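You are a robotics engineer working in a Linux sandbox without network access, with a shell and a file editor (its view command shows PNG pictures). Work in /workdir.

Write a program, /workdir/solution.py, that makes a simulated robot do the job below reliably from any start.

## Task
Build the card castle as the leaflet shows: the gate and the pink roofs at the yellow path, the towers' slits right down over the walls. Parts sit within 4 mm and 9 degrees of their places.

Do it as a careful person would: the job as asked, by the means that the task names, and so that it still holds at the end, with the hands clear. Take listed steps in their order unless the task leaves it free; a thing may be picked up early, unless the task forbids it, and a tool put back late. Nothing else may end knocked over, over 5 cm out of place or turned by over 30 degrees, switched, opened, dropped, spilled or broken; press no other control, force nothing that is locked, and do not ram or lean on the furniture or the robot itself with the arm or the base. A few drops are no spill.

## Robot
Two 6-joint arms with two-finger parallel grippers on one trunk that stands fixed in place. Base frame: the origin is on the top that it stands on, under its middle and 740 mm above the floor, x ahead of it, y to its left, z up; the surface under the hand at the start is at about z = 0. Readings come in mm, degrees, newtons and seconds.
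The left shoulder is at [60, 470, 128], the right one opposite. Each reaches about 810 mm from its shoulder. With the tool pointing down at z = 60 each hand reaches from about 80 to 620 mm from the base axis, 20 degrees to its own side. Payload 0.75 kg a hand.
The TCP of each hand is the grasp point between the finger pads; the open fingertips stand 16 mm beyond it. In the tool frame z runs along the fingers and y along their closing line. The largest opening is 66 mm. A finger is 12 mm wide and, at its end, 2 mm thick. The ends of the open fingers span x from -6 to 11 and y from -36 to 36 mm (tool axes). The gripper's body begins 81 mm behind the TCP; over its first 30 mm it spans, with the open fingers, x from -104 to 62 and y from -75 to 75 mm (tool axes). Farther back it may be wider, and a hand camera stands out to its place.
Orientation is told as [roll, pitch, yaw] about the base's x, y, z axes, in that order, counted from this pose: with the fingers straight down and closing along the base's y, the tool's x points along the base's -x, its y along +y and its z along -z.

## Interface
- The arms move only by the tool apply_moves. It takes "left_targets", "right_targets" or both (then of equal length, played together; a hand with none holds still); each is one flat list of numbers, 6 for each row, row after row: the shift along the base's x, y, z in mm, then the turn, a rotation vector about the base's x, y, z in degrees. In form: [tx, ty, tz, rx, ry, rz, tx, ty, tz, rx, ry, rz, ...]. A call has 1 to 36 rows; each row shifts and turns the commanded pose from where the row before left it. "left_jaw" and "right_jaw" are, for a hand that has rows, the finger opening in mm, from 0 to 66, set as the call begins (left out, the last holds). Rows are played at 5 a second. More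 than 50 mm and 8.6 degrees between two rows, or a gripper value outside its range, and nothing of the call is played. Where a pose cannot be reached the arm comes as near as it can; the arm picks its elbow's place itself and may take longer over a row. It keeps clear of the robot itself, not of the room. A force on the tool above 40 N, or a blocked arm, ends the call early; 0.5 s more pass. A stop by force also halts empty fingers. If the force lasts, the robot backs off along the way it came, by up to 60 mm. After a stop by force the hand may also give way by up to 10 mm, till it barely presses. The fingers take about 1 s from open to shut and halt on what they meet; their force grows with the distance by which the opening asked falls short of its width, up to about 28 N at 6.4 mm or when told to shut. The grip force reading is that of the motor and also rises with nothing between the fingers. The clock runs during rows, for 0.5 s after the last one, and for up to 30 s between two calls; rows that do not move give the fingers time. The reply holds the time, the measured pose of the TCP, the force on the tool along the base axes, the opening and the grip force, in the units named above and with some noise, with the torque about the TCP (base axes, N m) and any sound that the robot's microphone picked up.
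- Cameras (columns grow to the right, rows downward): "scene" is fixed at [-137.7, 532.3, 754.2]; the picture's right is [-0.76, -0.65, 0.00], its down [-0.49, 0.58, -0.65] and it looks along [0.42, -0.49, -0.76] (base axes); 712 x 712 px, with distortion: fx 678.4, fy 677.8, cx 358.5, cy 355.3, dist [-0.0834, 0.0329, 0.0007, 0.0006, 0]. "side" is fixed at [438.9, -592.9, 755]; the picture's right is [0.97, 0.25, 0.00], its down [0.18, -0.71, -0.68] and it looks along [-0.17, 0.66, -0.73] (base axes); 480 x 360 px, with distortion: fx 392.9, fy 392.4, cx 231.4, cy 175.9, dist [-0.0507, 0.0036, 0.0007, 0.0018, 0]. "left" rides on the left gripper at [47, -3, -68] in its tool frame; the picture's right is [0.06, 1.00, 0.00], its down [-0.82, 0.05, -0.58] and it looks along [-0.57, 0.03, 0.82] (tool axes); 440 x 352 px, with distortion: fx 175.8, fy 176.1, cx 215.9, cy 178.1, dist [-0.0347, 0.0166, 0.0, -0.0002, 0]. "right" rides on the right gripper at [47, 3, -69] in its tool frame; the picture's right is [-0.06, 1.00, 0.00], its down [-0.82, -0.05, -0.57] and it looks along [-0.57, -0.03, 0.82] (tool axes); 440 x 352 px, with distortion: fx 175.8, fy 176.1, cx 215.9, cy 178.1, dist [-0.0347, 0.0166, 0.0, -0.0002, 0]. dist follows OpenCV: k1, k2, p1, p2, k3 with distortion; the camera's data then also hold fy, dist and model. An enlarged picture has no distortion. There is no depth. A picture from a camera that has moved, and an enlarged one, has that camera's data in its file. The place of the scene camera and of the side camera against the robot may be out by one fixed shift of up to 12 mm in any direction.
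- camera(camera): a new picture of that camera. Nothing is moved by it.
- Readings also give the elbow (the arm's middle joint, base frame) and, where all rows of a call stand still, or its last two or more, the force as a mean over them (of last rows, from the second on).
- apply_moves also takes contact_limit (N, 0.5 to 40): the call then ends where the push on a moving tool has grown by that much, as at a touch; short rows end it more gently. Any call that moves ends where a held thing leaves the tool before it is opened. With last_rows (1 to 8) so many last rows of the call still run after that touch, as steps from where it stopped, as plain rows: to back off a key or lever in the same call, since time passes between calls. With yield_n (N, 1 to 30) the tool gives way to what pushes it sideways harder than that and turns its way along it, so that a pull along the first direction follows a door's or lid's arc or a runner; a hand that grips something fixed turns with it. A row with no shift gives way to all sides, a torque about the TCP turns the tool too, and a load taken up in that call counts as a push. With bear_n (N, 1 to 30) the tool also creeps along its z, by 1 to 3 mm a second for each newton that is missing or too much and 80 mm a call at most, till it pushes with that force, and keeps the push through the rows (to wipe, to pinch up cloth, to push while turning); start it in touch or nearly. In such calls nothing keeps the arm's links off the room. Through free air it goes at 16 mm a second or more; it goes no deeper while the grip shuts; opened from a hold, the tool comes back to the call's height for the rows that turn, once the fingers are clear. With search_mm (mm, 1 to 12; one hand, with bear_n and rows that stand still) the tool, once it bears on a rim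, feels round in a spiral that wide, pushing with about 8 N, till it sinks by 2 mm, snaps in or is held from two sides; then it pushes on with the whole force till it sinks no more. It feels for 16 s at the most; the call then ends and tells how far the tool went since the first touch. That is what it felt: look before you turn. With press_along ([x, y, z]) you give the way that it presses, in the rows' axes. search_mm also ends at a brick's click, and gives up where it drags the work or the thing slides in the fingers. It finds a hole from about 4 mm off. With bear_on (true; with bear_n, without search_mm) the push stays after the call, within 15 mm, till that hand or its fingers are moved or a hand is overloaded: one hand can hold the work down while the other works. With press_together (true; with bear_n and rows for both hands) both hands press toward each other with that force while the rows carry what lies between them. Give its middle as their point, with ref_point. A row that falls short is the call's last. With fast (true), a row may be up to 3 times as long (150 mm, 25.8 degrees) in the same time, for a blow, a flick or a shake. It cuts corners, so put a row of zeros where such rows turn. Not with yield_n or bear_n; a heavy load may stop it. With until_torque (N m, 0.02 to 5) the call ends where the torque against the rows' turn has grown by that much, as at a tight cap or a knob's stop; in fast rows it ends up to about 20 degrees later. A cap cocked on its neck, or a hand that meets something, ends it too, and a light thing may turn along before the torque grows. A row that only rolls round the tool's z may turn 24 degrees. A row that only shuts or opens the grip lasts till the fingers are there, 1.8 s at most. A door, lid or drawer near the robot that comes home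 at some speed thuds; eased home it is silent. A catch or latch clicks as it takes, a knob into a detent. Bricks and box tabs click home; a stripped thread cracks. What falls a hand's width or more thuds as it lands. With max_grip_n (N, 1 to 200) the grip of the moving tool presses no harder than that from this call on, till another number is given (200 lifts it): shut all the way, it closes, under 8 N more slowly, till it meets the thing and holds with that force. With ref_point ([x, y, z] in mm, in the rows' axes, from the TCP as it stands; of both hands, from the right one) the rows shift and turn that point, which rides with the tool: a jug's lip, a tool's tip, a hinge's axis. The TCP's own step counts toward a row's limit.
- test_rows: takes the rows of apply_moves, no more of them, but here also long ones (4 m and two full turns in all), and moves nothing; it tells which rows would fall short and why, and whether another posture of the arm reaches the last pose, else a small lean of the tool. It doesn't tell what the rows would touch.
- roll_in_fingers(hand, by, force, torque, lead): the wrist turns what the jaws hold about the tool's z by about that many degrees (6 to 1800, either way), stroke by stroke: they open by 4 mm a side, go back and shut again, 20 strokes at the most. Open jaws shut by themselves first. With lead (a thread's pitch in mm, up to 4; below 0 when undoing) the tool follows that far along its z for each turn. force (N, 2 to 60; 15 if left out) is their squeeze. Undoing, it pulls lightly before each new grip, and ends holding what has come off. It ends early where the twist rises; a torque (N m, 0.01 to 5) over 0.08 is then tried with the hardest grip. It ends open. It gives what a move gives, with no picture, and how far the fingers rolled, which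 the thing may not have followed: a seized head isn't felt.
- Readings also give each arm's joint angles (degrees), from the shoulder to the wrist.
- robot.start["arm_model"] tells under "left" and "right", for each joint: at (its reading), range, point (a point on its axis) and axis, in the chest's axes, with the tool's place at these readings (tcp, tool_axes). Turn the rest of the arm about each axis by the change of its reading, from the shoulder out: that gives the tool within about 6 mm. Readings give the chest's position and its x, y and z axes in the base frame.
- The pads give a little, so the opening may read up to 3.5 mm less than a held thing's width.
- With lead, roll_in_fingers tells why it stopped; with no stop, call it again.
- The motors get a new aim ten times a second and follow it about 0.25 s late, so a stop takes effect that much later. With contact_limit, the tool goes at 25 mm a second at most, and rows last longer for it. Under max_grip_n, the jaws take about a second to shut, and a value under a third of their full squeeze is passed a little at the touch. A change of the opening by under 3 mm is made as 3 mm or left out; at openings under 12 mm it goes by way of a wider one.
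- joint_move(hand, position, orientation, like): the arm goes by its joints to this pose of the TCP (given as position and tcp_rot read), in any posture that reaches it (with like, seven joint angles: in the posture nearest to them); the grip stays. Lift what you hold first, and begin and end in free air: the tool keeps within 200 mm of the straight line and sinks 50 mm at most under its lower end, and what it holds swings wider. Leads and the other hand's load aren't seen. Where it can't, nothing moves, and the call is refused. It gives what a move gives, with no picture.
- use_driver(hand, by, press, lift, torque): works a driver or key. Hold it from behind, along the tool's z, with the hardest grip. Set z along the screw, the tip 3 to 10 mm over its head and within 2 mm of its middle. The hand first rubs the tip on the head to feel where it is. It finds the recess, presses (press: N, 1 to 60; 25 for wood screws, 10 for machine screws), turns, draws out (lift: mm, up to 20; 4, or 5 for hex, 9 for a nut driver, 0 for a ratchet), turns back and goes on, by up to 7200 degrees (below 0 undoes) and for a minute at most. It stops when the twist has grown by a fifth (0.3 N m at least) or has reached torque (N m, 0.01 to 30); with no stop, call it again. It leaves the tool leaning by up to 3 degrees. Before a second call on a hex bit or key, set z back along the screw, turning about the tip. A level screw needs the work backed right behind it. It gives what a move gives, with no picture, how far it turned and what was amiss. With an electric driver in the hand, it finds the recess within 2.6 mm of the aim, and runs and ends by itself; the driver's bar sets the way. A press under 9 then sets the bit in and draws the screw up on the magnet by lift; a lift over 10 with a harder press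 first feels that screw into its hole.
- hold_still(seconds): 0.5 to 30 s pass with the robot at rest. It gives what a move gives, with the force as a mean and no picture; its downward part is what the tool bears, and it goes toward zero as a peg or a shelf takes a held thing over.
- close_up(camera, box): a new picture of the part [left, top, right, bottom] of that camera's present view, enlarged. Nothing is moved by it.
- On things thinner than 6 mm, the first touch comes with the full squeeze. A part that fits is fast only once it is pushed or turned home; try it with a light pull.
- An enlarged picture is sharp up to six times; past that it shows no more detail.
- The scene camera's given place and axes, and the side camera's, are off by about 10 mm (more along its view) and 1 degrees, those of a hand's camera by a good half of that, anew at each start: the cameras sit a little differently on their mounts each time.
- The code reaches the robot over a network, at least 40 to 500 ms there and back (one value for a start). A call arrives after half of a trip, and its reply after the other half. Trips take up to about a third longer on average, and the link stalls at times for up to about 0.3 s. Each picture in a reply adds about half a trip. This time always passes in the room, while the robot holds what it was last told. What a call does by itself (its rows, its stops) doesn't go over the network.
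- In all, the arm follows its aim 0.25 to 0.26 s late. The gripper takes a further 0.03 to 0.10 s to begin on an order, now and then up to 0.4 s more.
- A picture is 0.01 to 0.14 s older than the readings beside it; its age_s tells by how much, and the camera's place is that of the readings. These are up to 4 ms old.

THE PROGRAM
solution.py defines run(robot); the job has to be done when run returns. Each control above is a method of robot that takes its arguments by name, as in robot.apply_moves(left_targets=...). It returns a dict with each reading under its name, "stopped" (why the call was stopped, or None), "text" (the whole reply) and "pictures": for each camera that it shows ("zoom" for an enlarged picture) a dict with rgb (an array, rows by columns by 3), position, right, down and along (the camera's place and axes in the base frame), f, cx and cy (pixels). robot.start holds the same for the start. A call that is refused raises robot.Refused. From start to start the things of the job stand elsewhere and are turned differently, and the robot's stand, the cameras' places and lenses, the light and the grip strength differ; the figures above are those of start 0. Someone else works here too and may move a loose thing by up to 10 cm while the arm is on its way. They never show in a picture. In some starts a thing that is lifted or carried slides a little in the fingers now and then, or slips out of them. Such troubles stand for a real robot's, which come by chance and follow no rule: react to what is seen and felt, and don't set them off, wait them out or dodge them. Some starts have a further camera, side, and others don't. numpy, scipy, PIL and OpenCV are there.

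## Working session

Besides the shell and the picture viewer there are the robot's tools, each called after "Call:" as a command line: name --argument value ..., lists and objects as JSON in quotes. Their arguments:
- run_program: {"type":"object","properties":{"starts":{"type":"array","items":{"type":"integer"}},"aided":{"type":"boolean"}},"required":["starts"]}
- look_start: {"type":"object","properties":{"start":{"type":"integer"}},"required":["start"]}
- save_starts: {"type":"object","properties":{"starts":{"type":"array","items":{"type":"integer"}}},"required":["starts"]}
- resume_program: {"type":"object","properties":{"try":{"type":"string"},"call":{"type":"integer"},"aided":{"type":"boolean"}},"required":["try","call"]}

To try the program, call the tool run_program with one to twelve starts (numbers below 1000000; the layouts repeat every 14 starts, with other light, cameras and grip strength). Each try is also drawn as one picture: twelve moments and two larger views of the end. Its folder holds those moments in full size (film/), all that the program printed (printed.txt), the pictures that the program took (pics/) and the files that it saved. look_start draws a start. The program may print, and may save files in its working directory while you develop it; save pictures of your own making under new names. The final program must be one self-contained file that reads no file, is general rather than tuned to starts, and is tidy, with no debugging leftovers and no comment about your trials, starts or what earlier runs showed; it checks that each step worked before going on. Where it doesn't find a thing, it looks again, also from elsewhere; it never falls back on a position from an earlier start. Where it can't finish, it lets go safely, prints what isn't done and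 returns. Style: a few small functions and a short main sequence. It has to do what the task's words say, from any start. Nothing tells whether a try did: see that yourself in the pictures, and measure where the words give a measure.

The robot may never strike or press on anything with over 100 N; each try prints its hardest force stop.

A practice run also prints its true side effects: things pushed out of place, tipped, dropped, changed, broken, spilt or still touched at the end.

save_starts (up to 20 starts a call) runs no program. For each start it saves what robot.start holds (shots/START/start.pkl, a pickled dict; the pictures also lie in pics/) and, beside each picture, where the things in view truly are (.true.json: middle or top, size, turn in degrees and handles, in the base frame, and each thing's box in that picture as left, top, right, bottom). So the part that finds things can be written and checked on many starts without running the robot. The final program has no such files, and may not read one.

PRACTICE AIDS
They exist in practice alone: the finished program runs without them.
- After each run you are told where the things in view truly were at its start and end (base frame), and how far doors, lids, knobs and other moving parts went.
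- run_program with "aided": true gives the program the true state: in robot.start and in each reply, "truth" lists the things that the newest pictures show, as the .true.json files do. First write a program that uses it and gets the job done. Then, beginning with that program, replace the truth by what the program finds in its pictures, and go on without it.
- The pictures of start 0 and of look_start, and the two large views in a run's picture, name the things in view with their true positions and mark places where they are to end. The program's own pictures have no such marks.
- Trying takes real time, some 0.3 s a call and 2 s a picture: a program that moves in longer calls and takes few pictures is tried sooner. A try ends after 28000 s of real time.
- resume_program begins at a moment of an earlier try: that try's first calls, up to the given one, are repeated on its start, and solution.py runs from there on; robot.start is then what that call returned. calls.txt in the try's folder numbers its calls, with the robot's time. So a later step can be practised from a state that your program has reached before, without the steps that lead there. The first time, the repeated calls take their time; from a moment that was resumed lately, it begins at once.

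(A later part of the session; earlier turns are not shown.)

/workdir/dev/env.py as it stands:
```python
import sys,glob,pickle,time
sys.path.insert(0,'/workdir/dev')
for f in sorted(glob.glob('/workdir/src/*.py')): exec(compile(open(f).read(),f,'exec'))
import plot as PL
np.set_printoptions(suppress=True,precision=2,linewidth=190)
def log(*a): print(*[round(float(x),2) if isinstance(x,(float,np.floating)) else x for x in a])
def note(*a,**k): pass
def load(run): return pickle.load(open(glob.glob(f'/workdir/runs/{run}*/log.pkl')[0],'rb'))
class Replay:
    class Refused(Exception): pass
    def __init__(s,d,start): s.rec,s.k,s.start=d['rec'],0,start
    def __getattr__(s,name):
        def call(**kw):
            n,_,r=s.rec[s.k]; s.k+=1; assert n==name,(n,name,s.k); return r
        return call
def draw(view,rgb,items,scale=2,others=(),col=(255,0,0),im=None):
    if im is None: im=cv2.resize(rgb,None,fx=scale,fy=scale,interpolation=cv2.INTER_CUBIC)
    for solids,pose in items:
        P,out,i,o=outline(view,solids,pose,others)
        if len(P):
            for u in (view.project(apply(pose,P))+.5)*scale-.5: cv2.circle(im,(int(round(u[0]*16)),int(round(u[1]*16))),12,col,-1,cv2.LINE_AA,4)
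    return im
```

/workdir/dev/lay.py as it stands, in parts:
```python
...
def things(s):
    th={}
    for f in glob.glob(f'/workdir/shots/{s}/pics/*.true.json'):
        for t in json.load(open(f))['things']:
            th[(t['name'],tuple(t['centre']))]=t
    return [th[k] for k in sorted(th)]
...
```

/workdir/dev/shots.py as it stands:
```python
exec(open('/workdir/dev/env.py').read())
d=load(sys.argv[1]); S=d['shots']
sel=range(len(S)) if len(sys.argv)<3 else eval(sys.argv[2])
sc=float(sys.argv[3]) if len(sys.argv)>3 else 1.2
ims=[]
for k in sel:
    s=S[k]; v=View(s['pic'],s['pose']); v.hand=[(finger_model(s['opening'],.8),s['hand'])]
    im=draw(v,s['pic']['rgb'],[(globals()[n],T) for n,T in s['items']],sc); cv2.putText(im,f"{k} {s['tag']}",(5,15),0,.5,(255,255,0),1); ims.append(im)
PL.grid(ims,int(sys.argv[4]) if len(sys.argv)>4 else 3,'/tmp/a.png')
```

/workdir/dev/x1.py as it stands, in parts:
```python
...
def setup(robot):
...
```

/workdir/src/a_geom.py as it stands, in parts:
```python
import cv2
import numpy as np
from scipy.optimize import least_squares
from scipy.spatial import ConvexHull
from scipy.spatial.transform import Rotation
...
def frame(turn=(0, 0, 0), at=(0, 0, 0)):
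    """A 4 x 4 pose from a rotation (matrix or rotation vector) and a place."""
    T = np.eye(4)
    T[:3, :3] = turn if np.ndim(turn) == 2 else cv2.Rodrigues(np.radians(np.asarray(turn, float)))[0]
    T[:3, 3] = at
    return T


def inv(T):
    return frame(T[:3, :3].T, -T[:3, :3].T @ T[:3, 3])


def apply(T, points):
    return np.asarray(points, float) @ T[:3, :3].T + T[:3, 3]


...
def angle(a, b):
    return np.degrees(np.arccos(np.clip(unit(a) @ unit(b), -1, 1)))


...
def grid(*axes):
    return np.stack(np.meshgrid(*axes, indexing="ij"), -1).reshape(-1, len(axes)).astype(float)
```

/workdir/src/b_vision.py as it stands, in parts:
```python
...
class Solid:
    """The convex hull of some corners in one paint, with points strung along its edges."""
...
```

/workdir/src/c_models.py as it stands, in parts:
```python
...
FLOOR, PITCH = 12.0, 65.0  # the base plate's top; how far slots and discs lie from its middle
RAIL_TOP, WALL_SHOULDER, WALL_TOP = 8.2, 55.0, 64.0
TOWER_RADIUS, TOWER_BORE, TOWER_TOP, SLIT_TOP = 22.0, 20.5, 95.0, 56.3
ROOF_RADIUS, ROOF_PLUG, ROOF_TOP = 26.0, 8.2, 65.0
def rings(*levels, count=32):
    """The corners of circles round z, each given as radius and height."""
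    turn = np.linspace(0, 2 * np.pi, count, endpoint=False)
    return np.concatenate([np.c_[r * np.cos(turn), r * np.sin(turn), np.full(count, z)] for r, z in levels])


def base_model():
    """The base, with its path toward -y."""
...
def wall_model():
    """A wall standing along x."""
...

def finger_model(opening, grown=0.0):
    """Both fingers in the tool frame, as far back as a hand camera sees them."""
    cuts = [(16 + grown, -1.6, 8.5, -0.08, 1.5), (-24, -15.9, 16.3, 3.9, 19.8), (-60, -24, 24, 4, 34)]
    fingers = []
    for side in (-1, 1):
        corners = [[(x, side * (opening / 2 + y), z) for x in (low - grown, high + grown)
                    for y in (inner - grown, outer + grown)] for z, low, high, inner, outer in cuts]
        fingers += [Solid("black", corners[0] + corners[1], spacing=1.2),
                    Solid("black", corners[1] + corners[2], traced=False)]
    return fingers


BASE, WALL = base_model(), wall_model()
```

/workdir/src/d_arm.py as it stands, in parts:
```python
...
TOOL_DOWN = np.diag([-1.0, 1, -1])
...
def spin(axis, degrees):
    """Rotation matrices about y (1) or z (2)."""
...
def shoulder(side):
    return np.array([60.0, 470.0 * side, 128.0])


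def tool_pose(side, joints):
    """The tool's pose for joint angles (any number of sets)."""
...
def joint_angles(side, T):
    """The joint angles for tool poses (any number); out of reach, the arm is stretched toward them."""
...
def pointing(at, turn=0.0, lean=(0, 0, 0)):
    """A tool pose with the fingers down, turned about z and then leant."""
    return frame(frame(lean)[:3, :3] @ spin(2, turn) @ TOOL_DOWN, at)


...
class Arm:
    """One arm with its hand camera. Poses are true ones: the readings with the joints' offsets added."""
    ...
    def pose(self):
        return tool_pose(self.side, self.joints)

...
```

```bash
cd /workdir && tail -n +5 runs/012_start3/log.txt | cut -c1-330; python3 dev/shots.py 012
```

```text
   37 calibration 18 18 [-0.2 -0.1 -0.1  0.4 -1.8 -1.9 -0.1 -0.2  0.   0.1 -0.  -0.   0.3  0.4 -0.3 -0.9 -2.5 -1.1  0.3  0.3 -0.1 -0.2  0.2 -0.   7.  -6.2  0.   2.4] [0.7 0.7 0.4 0.2 0.3 0.4 0.3 0.6 0.4 0.2 0.6 0.4 0.7 0.5 0.7 1.  0.4 0.3]
   37 base [207.94 -25.57   0.02] -91.88
   37 leeway 9.49 [[  0.82  -0.05  -0.57  56.75]
 [ -0.04  -1.     0.03 217.79]
 [ -0.57   0.    -0.82  79.13]
 [  0.     0.     0.     1.  ]]
   41 wall [0.83 0.94 0.57 0.2  0.05 0.26] 0.8 204
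   42 settle [1.0, 0.2] [ 0.13 -0.09  1.82  0.1   0.07  0.03]
   43 wall [-0.06 -0.07 -0.24  0.    0.05 -0.04] 0.86 172
   43 down 7 [-0.9  -1.31 -5.4   0.09  0.13  0.2 ]
   43 down 4 [-0.72  0.77 -3.2   0.02  0.03 -0.45]
   44 down 1 [ 0.98 -1.66  0.55 -0.31 -0.04 -0.3 ]
   44 down 0 [ 0.47 -2.17  1.97 -0.48 -0.02 -0.08]
   46 grip 32.4 7.7 ipper_width: 61.8
right_grip_force: 0.2
right_joint angles: [5.5, -26.1, 0.0, 101.3, 0.5, 103.4, 5.3]
right_elbow: [-17.9, -478.0, 424.1]
left joints allow a turn about the tool's z of: [40.0, -310.0]
chest position: [-0.1, -0.0, 127.9]
chest axes: [[1.0, 0.0, 0.0], [0.0, 1.0, 0.0], [0.0, 0.0, 1.0]]
   48 lifted 32.4 7.7
   49 held [ 0.01  0.51  0.14  0.03  0.22 -0.01] 0.82 151
   52 base [ 0.24 -0.05  0.44  0.14 -0.26  0.06] 0.9 188
   52 held [ 0.04 -0.01 -0.01  0.01 -0.04  0.01] 0.88 166
   53 settle [0.3, 1.2, 0.2] [-0.2  -0.14  1.49 -0.34  0.06  0.01]
   53 in 9 [ 0.39 -1.5  -6.29 -0.35 -0.03 -0.08] 32.4 7.2
   54 in 6 [-0.25 -0.28 -6.2  -0.02  0.15 -0.01] 32.4 7.8
   54 in 3 [ 0.83 -0.09 -0.2   0.41 -0.46 -0.14] 32.8 7.4
   55 in 0 [ 0.92 -0.43  0.22 -0.21 -0.33 -0.28] 32.4 7.3
   56 in -1 [ 0.79 -0.34  0.32 -0.13 -0.23 -0.14] 32.4 7.2
   59 [{'name': 'gate wall', 'centre': [132.0, -25.0, 44.0], 'size': [106.0, 3.0, 64.0], 'yaw': -92.0, 'tilt': 9, 'foot_top_z': [12.0, 76.0]}] [143.16 -23.58  12.18]
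```

View /tmp/a.png

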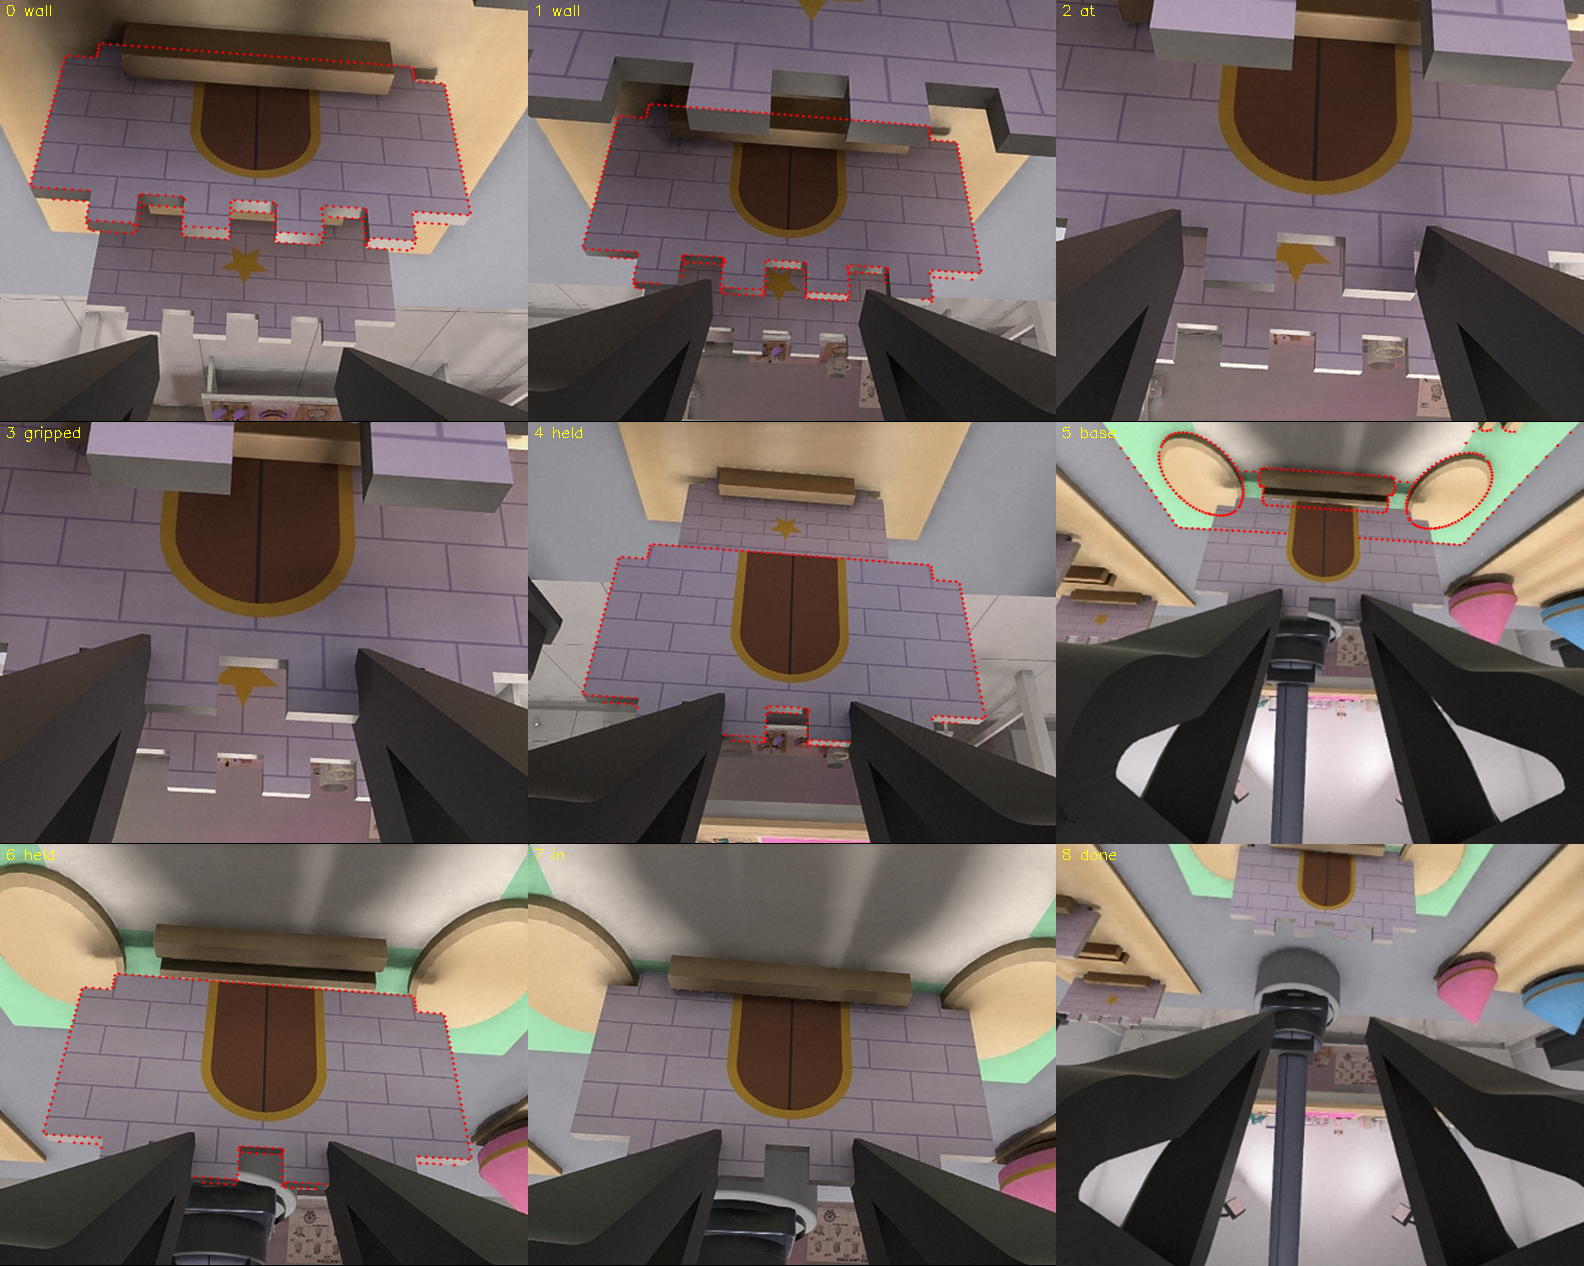

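```bash
cd /workdir && cat > dev/v1.py <<'E'
exec(open('dev/env.py').read()); exec(open('dev/x1.py').read())
d=load('012_start3'); log=lambda *a:0
rb=Replay(d,d['start']); arms,views,base=setup(rb)
P=[list(r['pictures'].values())[0] for n,k,r in d['rec'] if n=='camera']
ims=[]
pole=[([Solid('black',rings((55,0),(55,60)))],frame()),([Solid('black',np.r_[rings((40,60)),rings((25,400))+[-120,0,0]])],frame())]
lf=[([Solid('white',[(347,y,0) for y in(-275,145)]+[(539,y,z) for y in(-275,145) for z in (0,265)])],frame(at=[6,0,0]))]
for k in (2,3,4,6,7,11,12,13,15):
    v=views[k]; ims.append(draw(v,P[k]['rgb'],pole+lf,1.25))
PL.grid(ims,3,'/tmp/a.png')
E
python3 dev/v1.py
```

```text
(no output)
```

View /tmp/a.png

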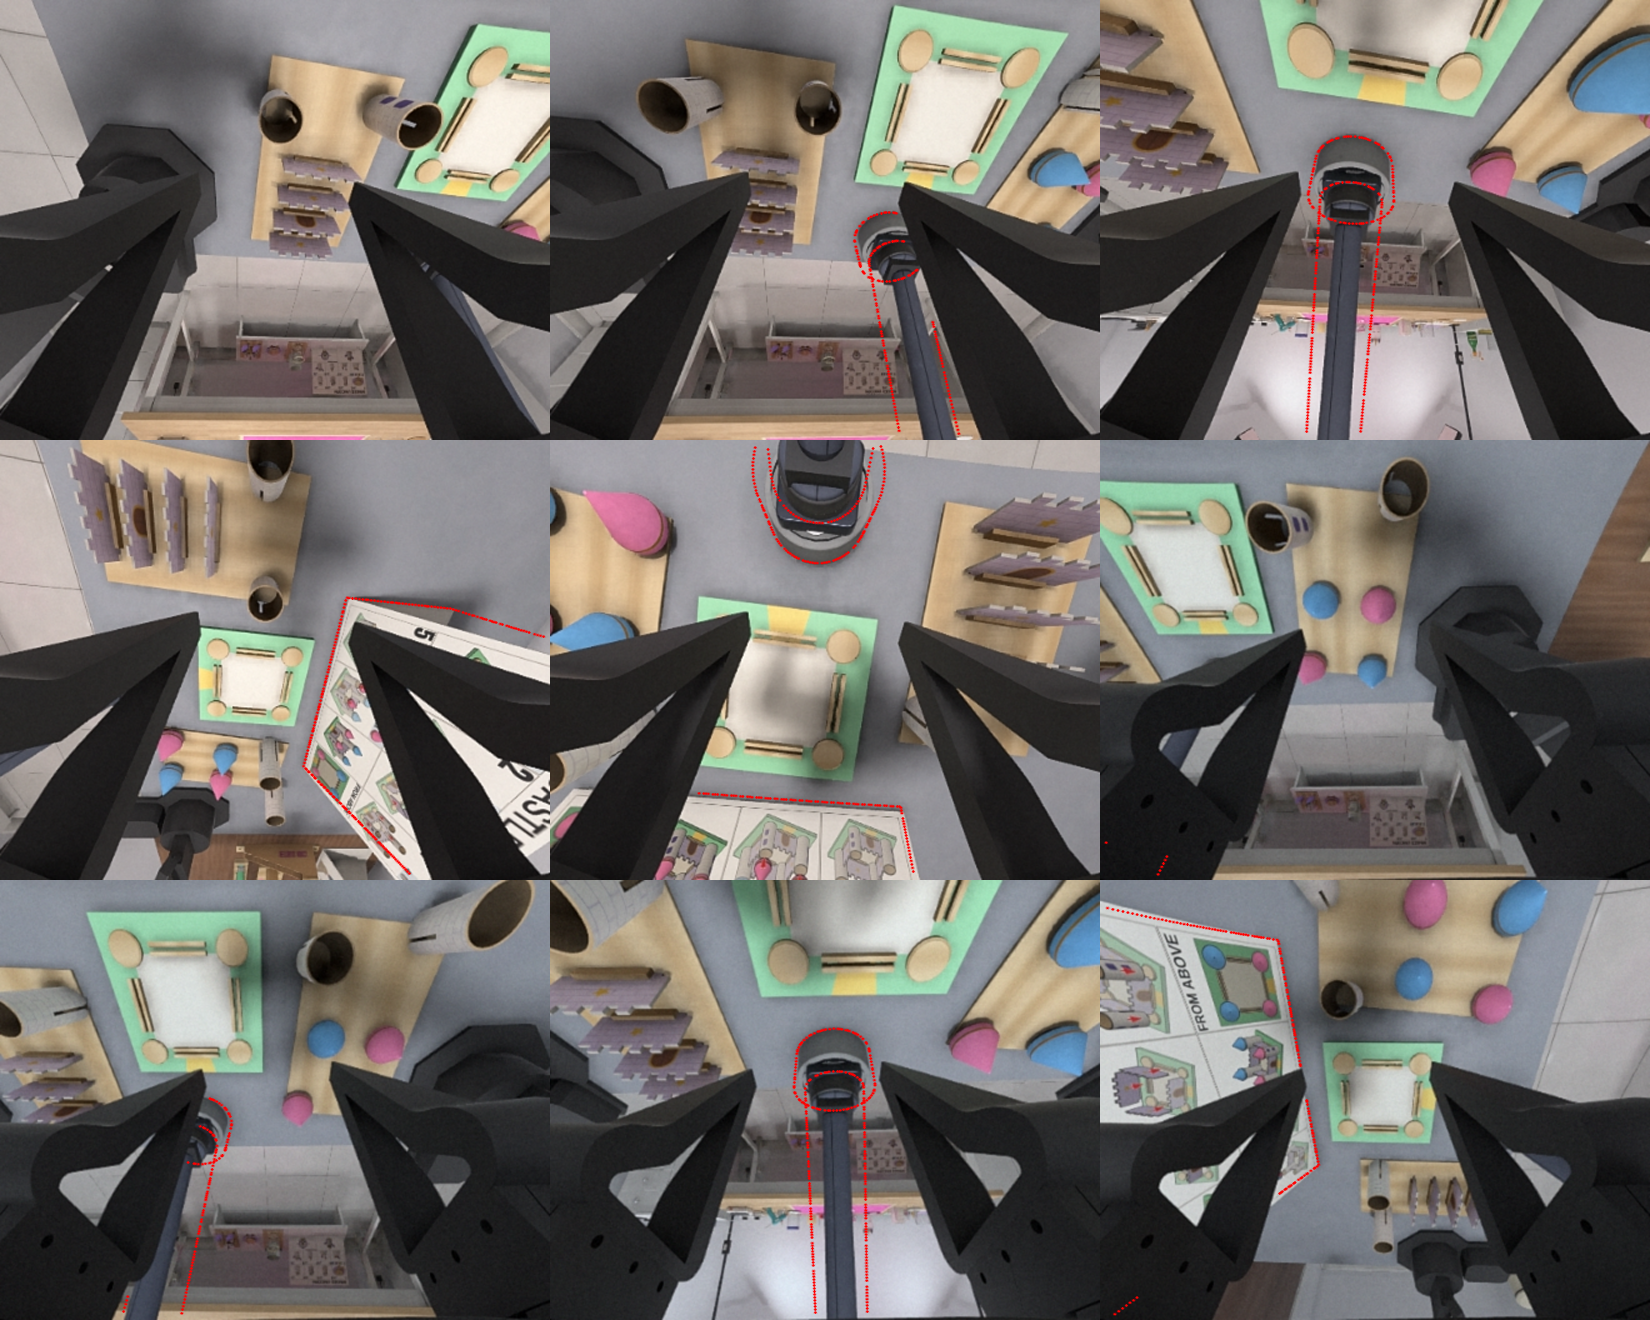

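```bash
cd /workdir && python3 - <<'E'
s=open('src/c_models.py').read()
s=s.replace('''def finger_model(''','''def tower_model(w=6.5, a=34.0, b=61.0, h=12.0, arch=5.0):
    """A standing tower with its slits toward +x and +y and its windows opposite."""
    def patch(paint, turn, corners):
        shape = [(np.sqrt(TOWER_RADIUS ** 2 - y * y) + 0.1, side * y, z) for y, z in corners for side in (-1, 1)]
        return Solid(paint, apply(frame(turn * Z), shape + [(20, 0, z) for _, z in corners]), spacing=2)

    solids = [Solid("white", rings((TOWER_RADIUS, 0), (TOWER_RADIUS, TOWER_TOP), count=48), spacing=2)]
    solids += [Solid("hole", rings((TOWER_BORE, z - 0.05), (TOWER_BORE, z + 0.05)), spacing=2) for z in (0, TOWER_TOP)]
    for turn in (0, 90):
        solids += [patch("hole", turn, [(0, 8), (2.1, 8), (2.1, SLIT_TOP), (0, SLIT_TOP)]),
                   patch("hole", turn, [(0, 0), (4.5, 0), (2.1, 8), (0, 8)])]
    for sill in (a, b):
        top = [(w * np.cos(t), sill + h + arch * np.sin(t)) for t in np.linspace(0, np.pi / 2, 4)]
        solids.append(patch("purple", 225, [(0, sill), (w / 2, sill), (w, sill)] + top))
    return solids


def roof_model(paint, r=26.0, z1=ROOF_PLUG, z2=16.2, z3=19.7, top=ROOF_TOP, rt=1.2, plug=19.2):
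    return [Solid(paint, rings((r, z1), (r, z3), (rt, top), count=48), spacing=2),
            Solid("yellow", rings((r + 0.1, z2), (r + 0.1, z3), count=48), spacing=2),
            Solid("hole", rings((plug, 0), (plug, z1)), traced=False)]


def finger_model(''')
s=s.replace("(-60, -24, 24, 4, 34)]","(-70, -30, 32, 3, 26)]")
s=s.replace("BASE, WALL = base_model(), wall_model()\n",'''def skin(solids, spacing=3.0):
    """Points all over the surface of some solids."""
    points = []
    for solid in solids:
        for triangle in solid.corners[ConvexHull(solid.corners).simplices]:
            sides = np.linalg.norm(triangle - np.roll(triangle, 1, 0), axis=1)
            a, b, c = np.roll(triangle, -sides.argmin(), 0)
            counts = (np.array([sides.max(), sides.min()]) / spacing * 1.5).astype(int) + 2
            far, across = grid(np.linspace(0, 1, counts[0]), np.linspace(0, 1, counts[1])).T[..., None]
            points.append(b + far * (a + across * (c - a) - b))
    points = np.concatenate(points)
    return points[np.unique(np.round(points / spacing) @ [1, 1e3, 1e6], return_index=True)[1]]


def hand_balls(opening):
    """Balls (x, y, z, radius) that cover the hand in the tool frame; those round its body have room to spare."""
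    balls = [(x, y, -94, 23) for x in (-6, 14) for y in range(-60, 61, 15)]
    balls += [(35, 0, -86, 14), (53, 0, -82, 21), (-55, 0, -122, 24), (-5, 0, -125, 38), (0, 0, -160, 38),
              (0, 0, -200, 44)] + [(-85, y, z, 28) for y in (-8, 8) for z in (-114, -124)]
    for back in (1, 5, 10, 17, 26, 38, 52, 68, 85):
        radius, half = min(0.75 + 0.19 * back, 12), min(5 + 0.36 * back, 30)
        balls += [(3.5 + x * (half - radius), side * (opening / 2 + min(0.75 + 0.28 * back, 14)), 16 - back, radius)
                  for x in (-1, 0, 1) for side in (-1, 1)]
    return np.array(balls, float)


BASE = base_model()
LEAFLET = [Solid("white", [(x, y, z) for x, z in ((0, 0), (3, 0), (193, 263), (190, 265)) for y in (-210, 210)],
                 spacing=8)]
''')
open('src/c_models.py','w').write(s)
s=open('src/a_geom.py').read()
s=s.replace("import ConvexHull","import ConvexHull, cKDTree").replace("import cv2\n","import itertools\n\nimport cv2\n")
s=s.replace('''    return frame(T[:3, :3].T, -T[:3, :3].T @ T[:3, 3])''','''    return np.linalg.inv(T)''')
open('src/a_geom.py','w').write(s)
E
cat > src/f_plan.py <<'E'


# ---------------------------------------------------------------- parts, grasps and free ways

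class Kind:
    """A kind of part: its shape, and how it is held and put in."""

    def __init__(self, solids, top, width, gape, force, entry, turns, pinches):
        self.solids, self.cloud, self.top = solids, skin(solids), top
        self.width, self.gape, self.force, self.entry = width, gape, force, entry
        self.alike = np.array([frame(turn * Z) for turn in turns])
        self.grasps, self.costs = (np.array(column) for column in zip(*pinches))


def pinches(points, depth, turns):
    """Grasps at points of a part, with their costs: best is a lean that shows the part to the hand camera."""
    for (point, cost), turn, lean in itertools.product(points, turns, range(-60, 61, 5)):
        R = spin(2, turn) @ spin(1, lean) @ TOOL_DOWN
        yield frame(R, point - R @ [3.5, 0, depth]), cost + ((lean + 22) / 22) ** 2 + 4 * (lean > 5)


ALL_ROUND = range(0, 360, 10)
WALL = Kind(wall_model(), WALL_TOP, 33, 39, 6, RAIL_TOP, (0, 180),
            pinches([((0, 0, 59.5), 0), ((22, 0, 59.5), 1.5), ((-22, 0, 59.5), 1.5)], 16, (90, 270)))
TOWER = Kind(tower_model(), TOWER_TOP, 44, 62, 6, WALL_SHOULDER, (0,), pinches([((0, 0, 80), 0)], 12, ALL_ROUND))
BLUE, PINK = (Kind(roof_model(paint), ROOF_TOP, 52, 66, 6, ROOF_PLUG, ALL_ROUND,
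                   pinches([((0, 0, 15), 0)], 12, ALL_ROUND)) for paint in ("blue", "pink"))


class Part:
    """A piece of the kit, and the place in the castle that it has been built into, if any."""

    def __init__(self, kind, pose, gate=False):
        self.kind, self.pose, self.gate, self.place = kind, pose, gate, None

    @property
    def middle(self):
        return apply(self.pose, self.kind.top / 2 * Z)

    @property
    def tilt(self):
        return angle(self.pose[:3, 2], Z)


class Table:
    """All that is known to stand on the table."""

    BASE_CLOUD = skin(BASE, 4)
    ROBOT_CLOUD = skin([Solid("black", rings((56, 0), (56, 70)), traced=False),
                        Solid("black", np.r_[rings((42, 70)), rings((60, 450)) - 90 * X], traced=False)]
                       + [Solid("black", rings((r, 0), (r, z)) + shoulder(side) * [1, 1, 0], traced=False)
                          for side in (-1, 1) for r, z in ((105, 22), (78, 165))], 8)

    def __init__(self):
        self.base, self.parts, self.fixed = None, [], [self.ROBOT_CLOUD]

    def obstacles(self, *ignored):
        clouds = [apply(part.pose, part.kind.cloud) for part in self.parts if part not in ignored]
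        base = [] if self.base is None else [apply(self.base, self.BASE_CLOUD)]
        return cKDTree(np.concatenate(clouds + base + self.fixed), balanced_tree=False)

    def scenery(self, but=None):
        return [(part.kind.solids, part.pose) for part in self.parts if part is not but]


def clearance(obstacles, poses, balls):
    """For each pose, the least room between the balls and the obstacles or the table top."""
    centres = balls[:, :3] @ np.swapaxes(poses[:, :3, :3], 1, 2) + poses[:, None, :3, 3]
    near = obstacles.query(centres, eps=0.1, distance_upper_bound=70)[0]
    return (np.minimum(near, centres[..., 2] - 2) - balls[:, 3]).min(1)


def raised(poses, heights):
    """The poses at each of these heights above themselves."""
    return np.array([frame(at=height * Z) @ poses for height in heights])


def strain(arm, poses):
    """A cost for working at these poses and above them; infinite where the arm can't."""
    leeway = arm.leeway(raised(poses, (0, 70))).min(0)
    stretch = np.clip(75 - joint_angles(arm.side, poses)[..., 2], 0, None)
    return np.where(leeway > 0.5, np.clip(3.5 - leeway, 0, None) + (stretch / 30) ** 2, np.inf)


def move_costs(arm, part, goals):
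    """For each goal and grasp, how awkward it is to take the part there."""
    picks = part.pose @ part.kind.grasps
    costs = part.kind.costs + strain(arm, picks) + (np.degrees(np.arcsin(picks[:, 2, 1])) / 10) ** 2
    costs[picks[:, 2, 2] > -0.4] = np.inf
    usable = np.isfinite(costs)
    table = np.full((len(goals), len(costs)), np.inf)
    table[:, usable] = costs[usable] + strain(arm, goals[:, None] @ part.kind.grasps[usable])
    return table


class Move:
    """A plan for one arm to take a part to a goal with a grasp."""

    def __init__(self, cost, arm, part, grasp, goal):
        self.cost, self.arm, self.part, self.grasp, self.goal = cost, arm, part, grasp, goal


def plan_move(table, arms, part, goals, extra=0.0, ignored=()):
    """The least awkward way to take the part to one of the goals without touching anything else, or None."""
    obstacles, balls = table.obstacles(part, *ignored), hand_balls(part.kind.gape)
    costs = np.array([move_costs(arm, part, goals) + np.reshape(extra, (-1, 1)) for arm in arms])
    best, at_pick = None, {}

    def crowding(pose):
        room = clearance(obstacles, raised(pose, (0, 20, 45, 70)), balls).min()
        return np.inf if room < 1 else max(0, 8 - room) / 3

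    for index in np.argsort(costs, axis=None)[:4000]:
        a, g, k = np.unravel_index(index, costs.shape)
        if costs[a, g, k] >= (best.cost - 0.3 if best else np.inf):
            break
        grasp = part.kind.grasps[k]
        if k not in at_pick:
            at_pick[k] = crowding(part.pose @ grasp)
        cost = costs[a, g, k] + at_pick[k]
        if cost < (best.cost if best else np.inf):
            cost += crowding(goals[g] @ grasp)
            if cost < (best.cost if best else np.inf):
                best = Move(cost, arms[a], part, grasp, goals[g])
    return best


def plan_route(arm, goal, obstacles, balls):
    """Joint angles that lead up, across and down to the goal; the shortest such way with room to spare."""
    hub = joint_angles(arm.side, pointing([270, 250 * arm.side, 290], -90 * arm.side))
    heights = np.arange(0, 221, 20)
    legs = []
    for end in (arm.pose, goal):
        poses = raised(end, heights)
        room, leeway = clearance(obstacles, poses, balls), arm.leeway(poses)
        fine = (room > min(room[0], 4) - 2) & (leeway > min(leeway[0], 0) - 0.2)
        legs.append(joint_angles(arm.side, poses[:np.r_[fine, False].argmin()]))
    best = -np.inf, None
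    for via in ([], [hub]):
        for up, down in sorted(itertools.product(*(range(0, len(leg), 2) for leg in legs)), key=sum):
            corners = [legs[0][up], *via, legs[1][down]]
            if via:
                corners[1] = np.r_[hub[:5], (corners[0][5] + corners[2][5]) / 2]
            across = np.concatenate([np.linspace(a, b, int(np.abs(a - b).max() / 3) + 2)
                                     for a, b in zip(corners, corners[1:])])
            room = clearance(obstacles, tool_pose(arm.side, across), balls).min()
            if room > best[0]:
                best = room, [*legs[0][1:up + 1], *corners, corners[-1], *legs[1][:down][::-1]]
            if room > 18:
                return best[1]
    return best[1] if best[0] > 3 else None


def castle_places(base):
    """Where the parts belong, in the leaflet's order: the slots, the corners and the corners' tops."""
    slots = [base @ frame(90 * k * Z) @ frame(at=[0, -PITCH, FLOOR]) for k in range(4)]
    corners = [base @ frame(90 * k * Z) @ frame(at=[-PITCH, -PITCH, FLOOR]) for k in range(4)]
    return slots + corners + [corners[k] @ frame(at=(TOWER_TOP - ROOF_PLUG) * Z) for k in range(4)]
E
cat > dev/p1.py <<'E'
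exec(open('/workdir/dev/env.py').read()); import lay
def world(s):
    tb=Table(); st=pickle.load(open(f'shots/{s}/start.pkl','rb'))
    class R: start=st
    arms=[Arm(R,n) for n in('left','right')]
    for t in lay.things(s):
        n,c=t['name'],np.array(t['centre']); K={'castle wall':WALL,'gate wall':WALL,'slit tower':TOWER,'blue tower roof':BLUE,'pink tower roof':PINK}.get(n)
        if n=='castle base': tb.base=frame(t['yaw']*Z,c*[1,1,0])
        if 'leaflet' in n: tb.fixed.append(apply(frame(at=[c[0]-96,c[1],0]),skin(LEAFLET,8)))
        if K and t['tilt']<30: tb.parts.append(Part(K,frame(t['yaw']*Z,c-K.top/2*Z),n[0]=='g'))
    return tb,arms
for s in range(14):
    tb,arms=world(s); P=castle_places(tb.base); out=[]; t0=time.time()
    for K,gate,idx in((WALL,True,[0]),(WALL,False,[1,2,3]),(TOWER,False,[4,5,6,7]),(BLUE,False,[10,11]),(PINK,False,[8,9])):
        idx=list(idx)
        while True:
            parts=[p for p in tb.parts if p.kind is K and p.gate==gate and p.place is None]
            if not parts: break
            M={(p,i):plan_move(tb,arms,p,P[i]@K.alike) for p in parts for i in idx}
            c=lambda k:M[k].cost if M[k] else 50
            perm=min(itertools.permutations(idx,len(parts)),key=lambda q:sum(c(k) for k in zip(parts,q)))
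            k=min(zip(parts,perm),key=c); m=M[k]
            out.append(f"{k[1]}:{m.arm.name[0]}{m.cost:.1f}/{np.degrees(np.arctan2(m.grasp[2,0],-m.grasp[2,2])):.0f}" if m else f"{k[1]}:NONE")
            k[0].pose,k[0].place=P[k[1]],k[1]; idx.remove(k[1])
    print(s,' '.join(out),round(time.time()-t0,1))
E
python3 dev/p1.py
```

```text
0 0:r0.0/-20 1:r0.0/-20 2:r0.0/-20 3:r0.0/-20 7:l0.0/-20 6:r0.0/-20 5:r0.0/-20 11:l0.0/-20 10:l0.3/-30 8:l0.0/-20 9:l0.5/-35 1.3
1 0:l0.2/-30 3:l0.0/-20 2:l0.1/-15 1:l0.7/-40 4:l0.0/-20 7:l0.0/-20 10:r0.0/-20 11:r0.1/-25 9:r0.0/-20 8:r0.1/-30 0.7
2 0:l0.6/-35 3:l0.3/-35 2:l0.6/-15 1:l4.9/-45 6:r0.0/-20 7:l0.0/-20 11:r0.0/-20 10:r0.1/-30 9:r0.0/-25 8:r0.7/-40 0.7
3 0:l0.3/-30 3:l0.0/-20 2:l0.5/-10 1:l1.1/-45 4:l0.0/-20 7:l0.0/-20 5:r0.0/-20 6:r0.0/-20 11:r0.0/-20 10:r0.1/-30 9:r0.0/-20 8:r0.3/-35 1.1
4 0:l0.1/-30 3:l0.0/-20 2:l0.0/-20 1:l1.4/-40 4:l0.0/-20 7:l0.0/-20 6:r0.0/-20 5:r0.0/-25 10:r0.0/-20 11:r0.3/-35 9:r0.0/-25 8:r1.7/-45 1.0
5 0:l0.1/-30 3:l0.0/-20 2:l0.6/-5 1:l1.9/-35 6:l0.0/-20 7:l0.0/-20 10:r0.0/-20 11:r0.7/-40 9:r0.0/-25 8:r1.1/-45 0.8
6 0:l0.1/-30 3:l0.0/-20 2:l0.5/-10 1:l1.6/-30 7:l0.0/-20 6:r0.0/-20 4:l0.0/-25 5:r0.1/-30 10:r0.0/-20 11:r0.1/-30 9:r0.1/-30 8:r1.1/-45 1.1
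7 0:r0.4/-10 2:r0.2/-25 3:r0.8/-35 1:r1.5/-25 4:r0.0/-20 6:l0.1/-30 5:r0.7/-40 10:l0.0/-20 11:l0.1/-30 9:l0.0/-20 8:l0.0/-20 1.1
8 0:l0.5/-35 3:l0.0/-20 2:l0.9/-5 1:l2.4/-40 6:r0.0/-20 7:l0.0/-20 4:l0.0/-25 5:r0.0/-25 11:r0.0/-20 10:r0.7/-40 9:r0.0/-25 8:r0.8/-40 1.1
9 0:l0.1/-30 3:l0.0/-20 2:l0.3/-10 1:l0.7/-40 7:l0.0/-20 4:l0.0/-20 6:r0.0/-20 5:r0.0/-25 10:r0.0/-20 11:r1.1/-45 9:r0.0/-25 8:r1.1/-45 1.0
10 0:l0.1/-30 3:l0.0/-20 2:l0.3/-10 1:l1.0/-40 4:l0.0/-20 5:r0.0/-20 7:l0.0/-20 10:r0.0/-20 11:r0.1/-30 9:r0.2/-20 8:r1.1/-45 0.9
11 0:NONE 1:l0.0/-20 2:l0.7/-35 3:l2.8/-50 4:r0.0/-20 5:l0.0/-20 6:l0.0/-25 7:r0.0/-25 11:r0.0/-25 10:NONE 9:r0.0/-20 8:r0.3/-35 1.2
12 0:l0.3/-35 3:l0.0/-20 2:l0.0/-20 1:l2.2/-40 6:l0.0/-20 10:r0.0/-20 11:r0.3/-35 9:r0.1/-30 8:r1.2/-45 0.6
13 0:l0.3/-30 3:l0.0/-20 2:l1.0/-5 1:l2.0/-45 5:r0.0/-20 7:l0.0/-20 6:r0.0/-20 11:r0.0/-20 10:r1.0/-40 9:r0.0/-20 8:r0.4/-35 0.9
```

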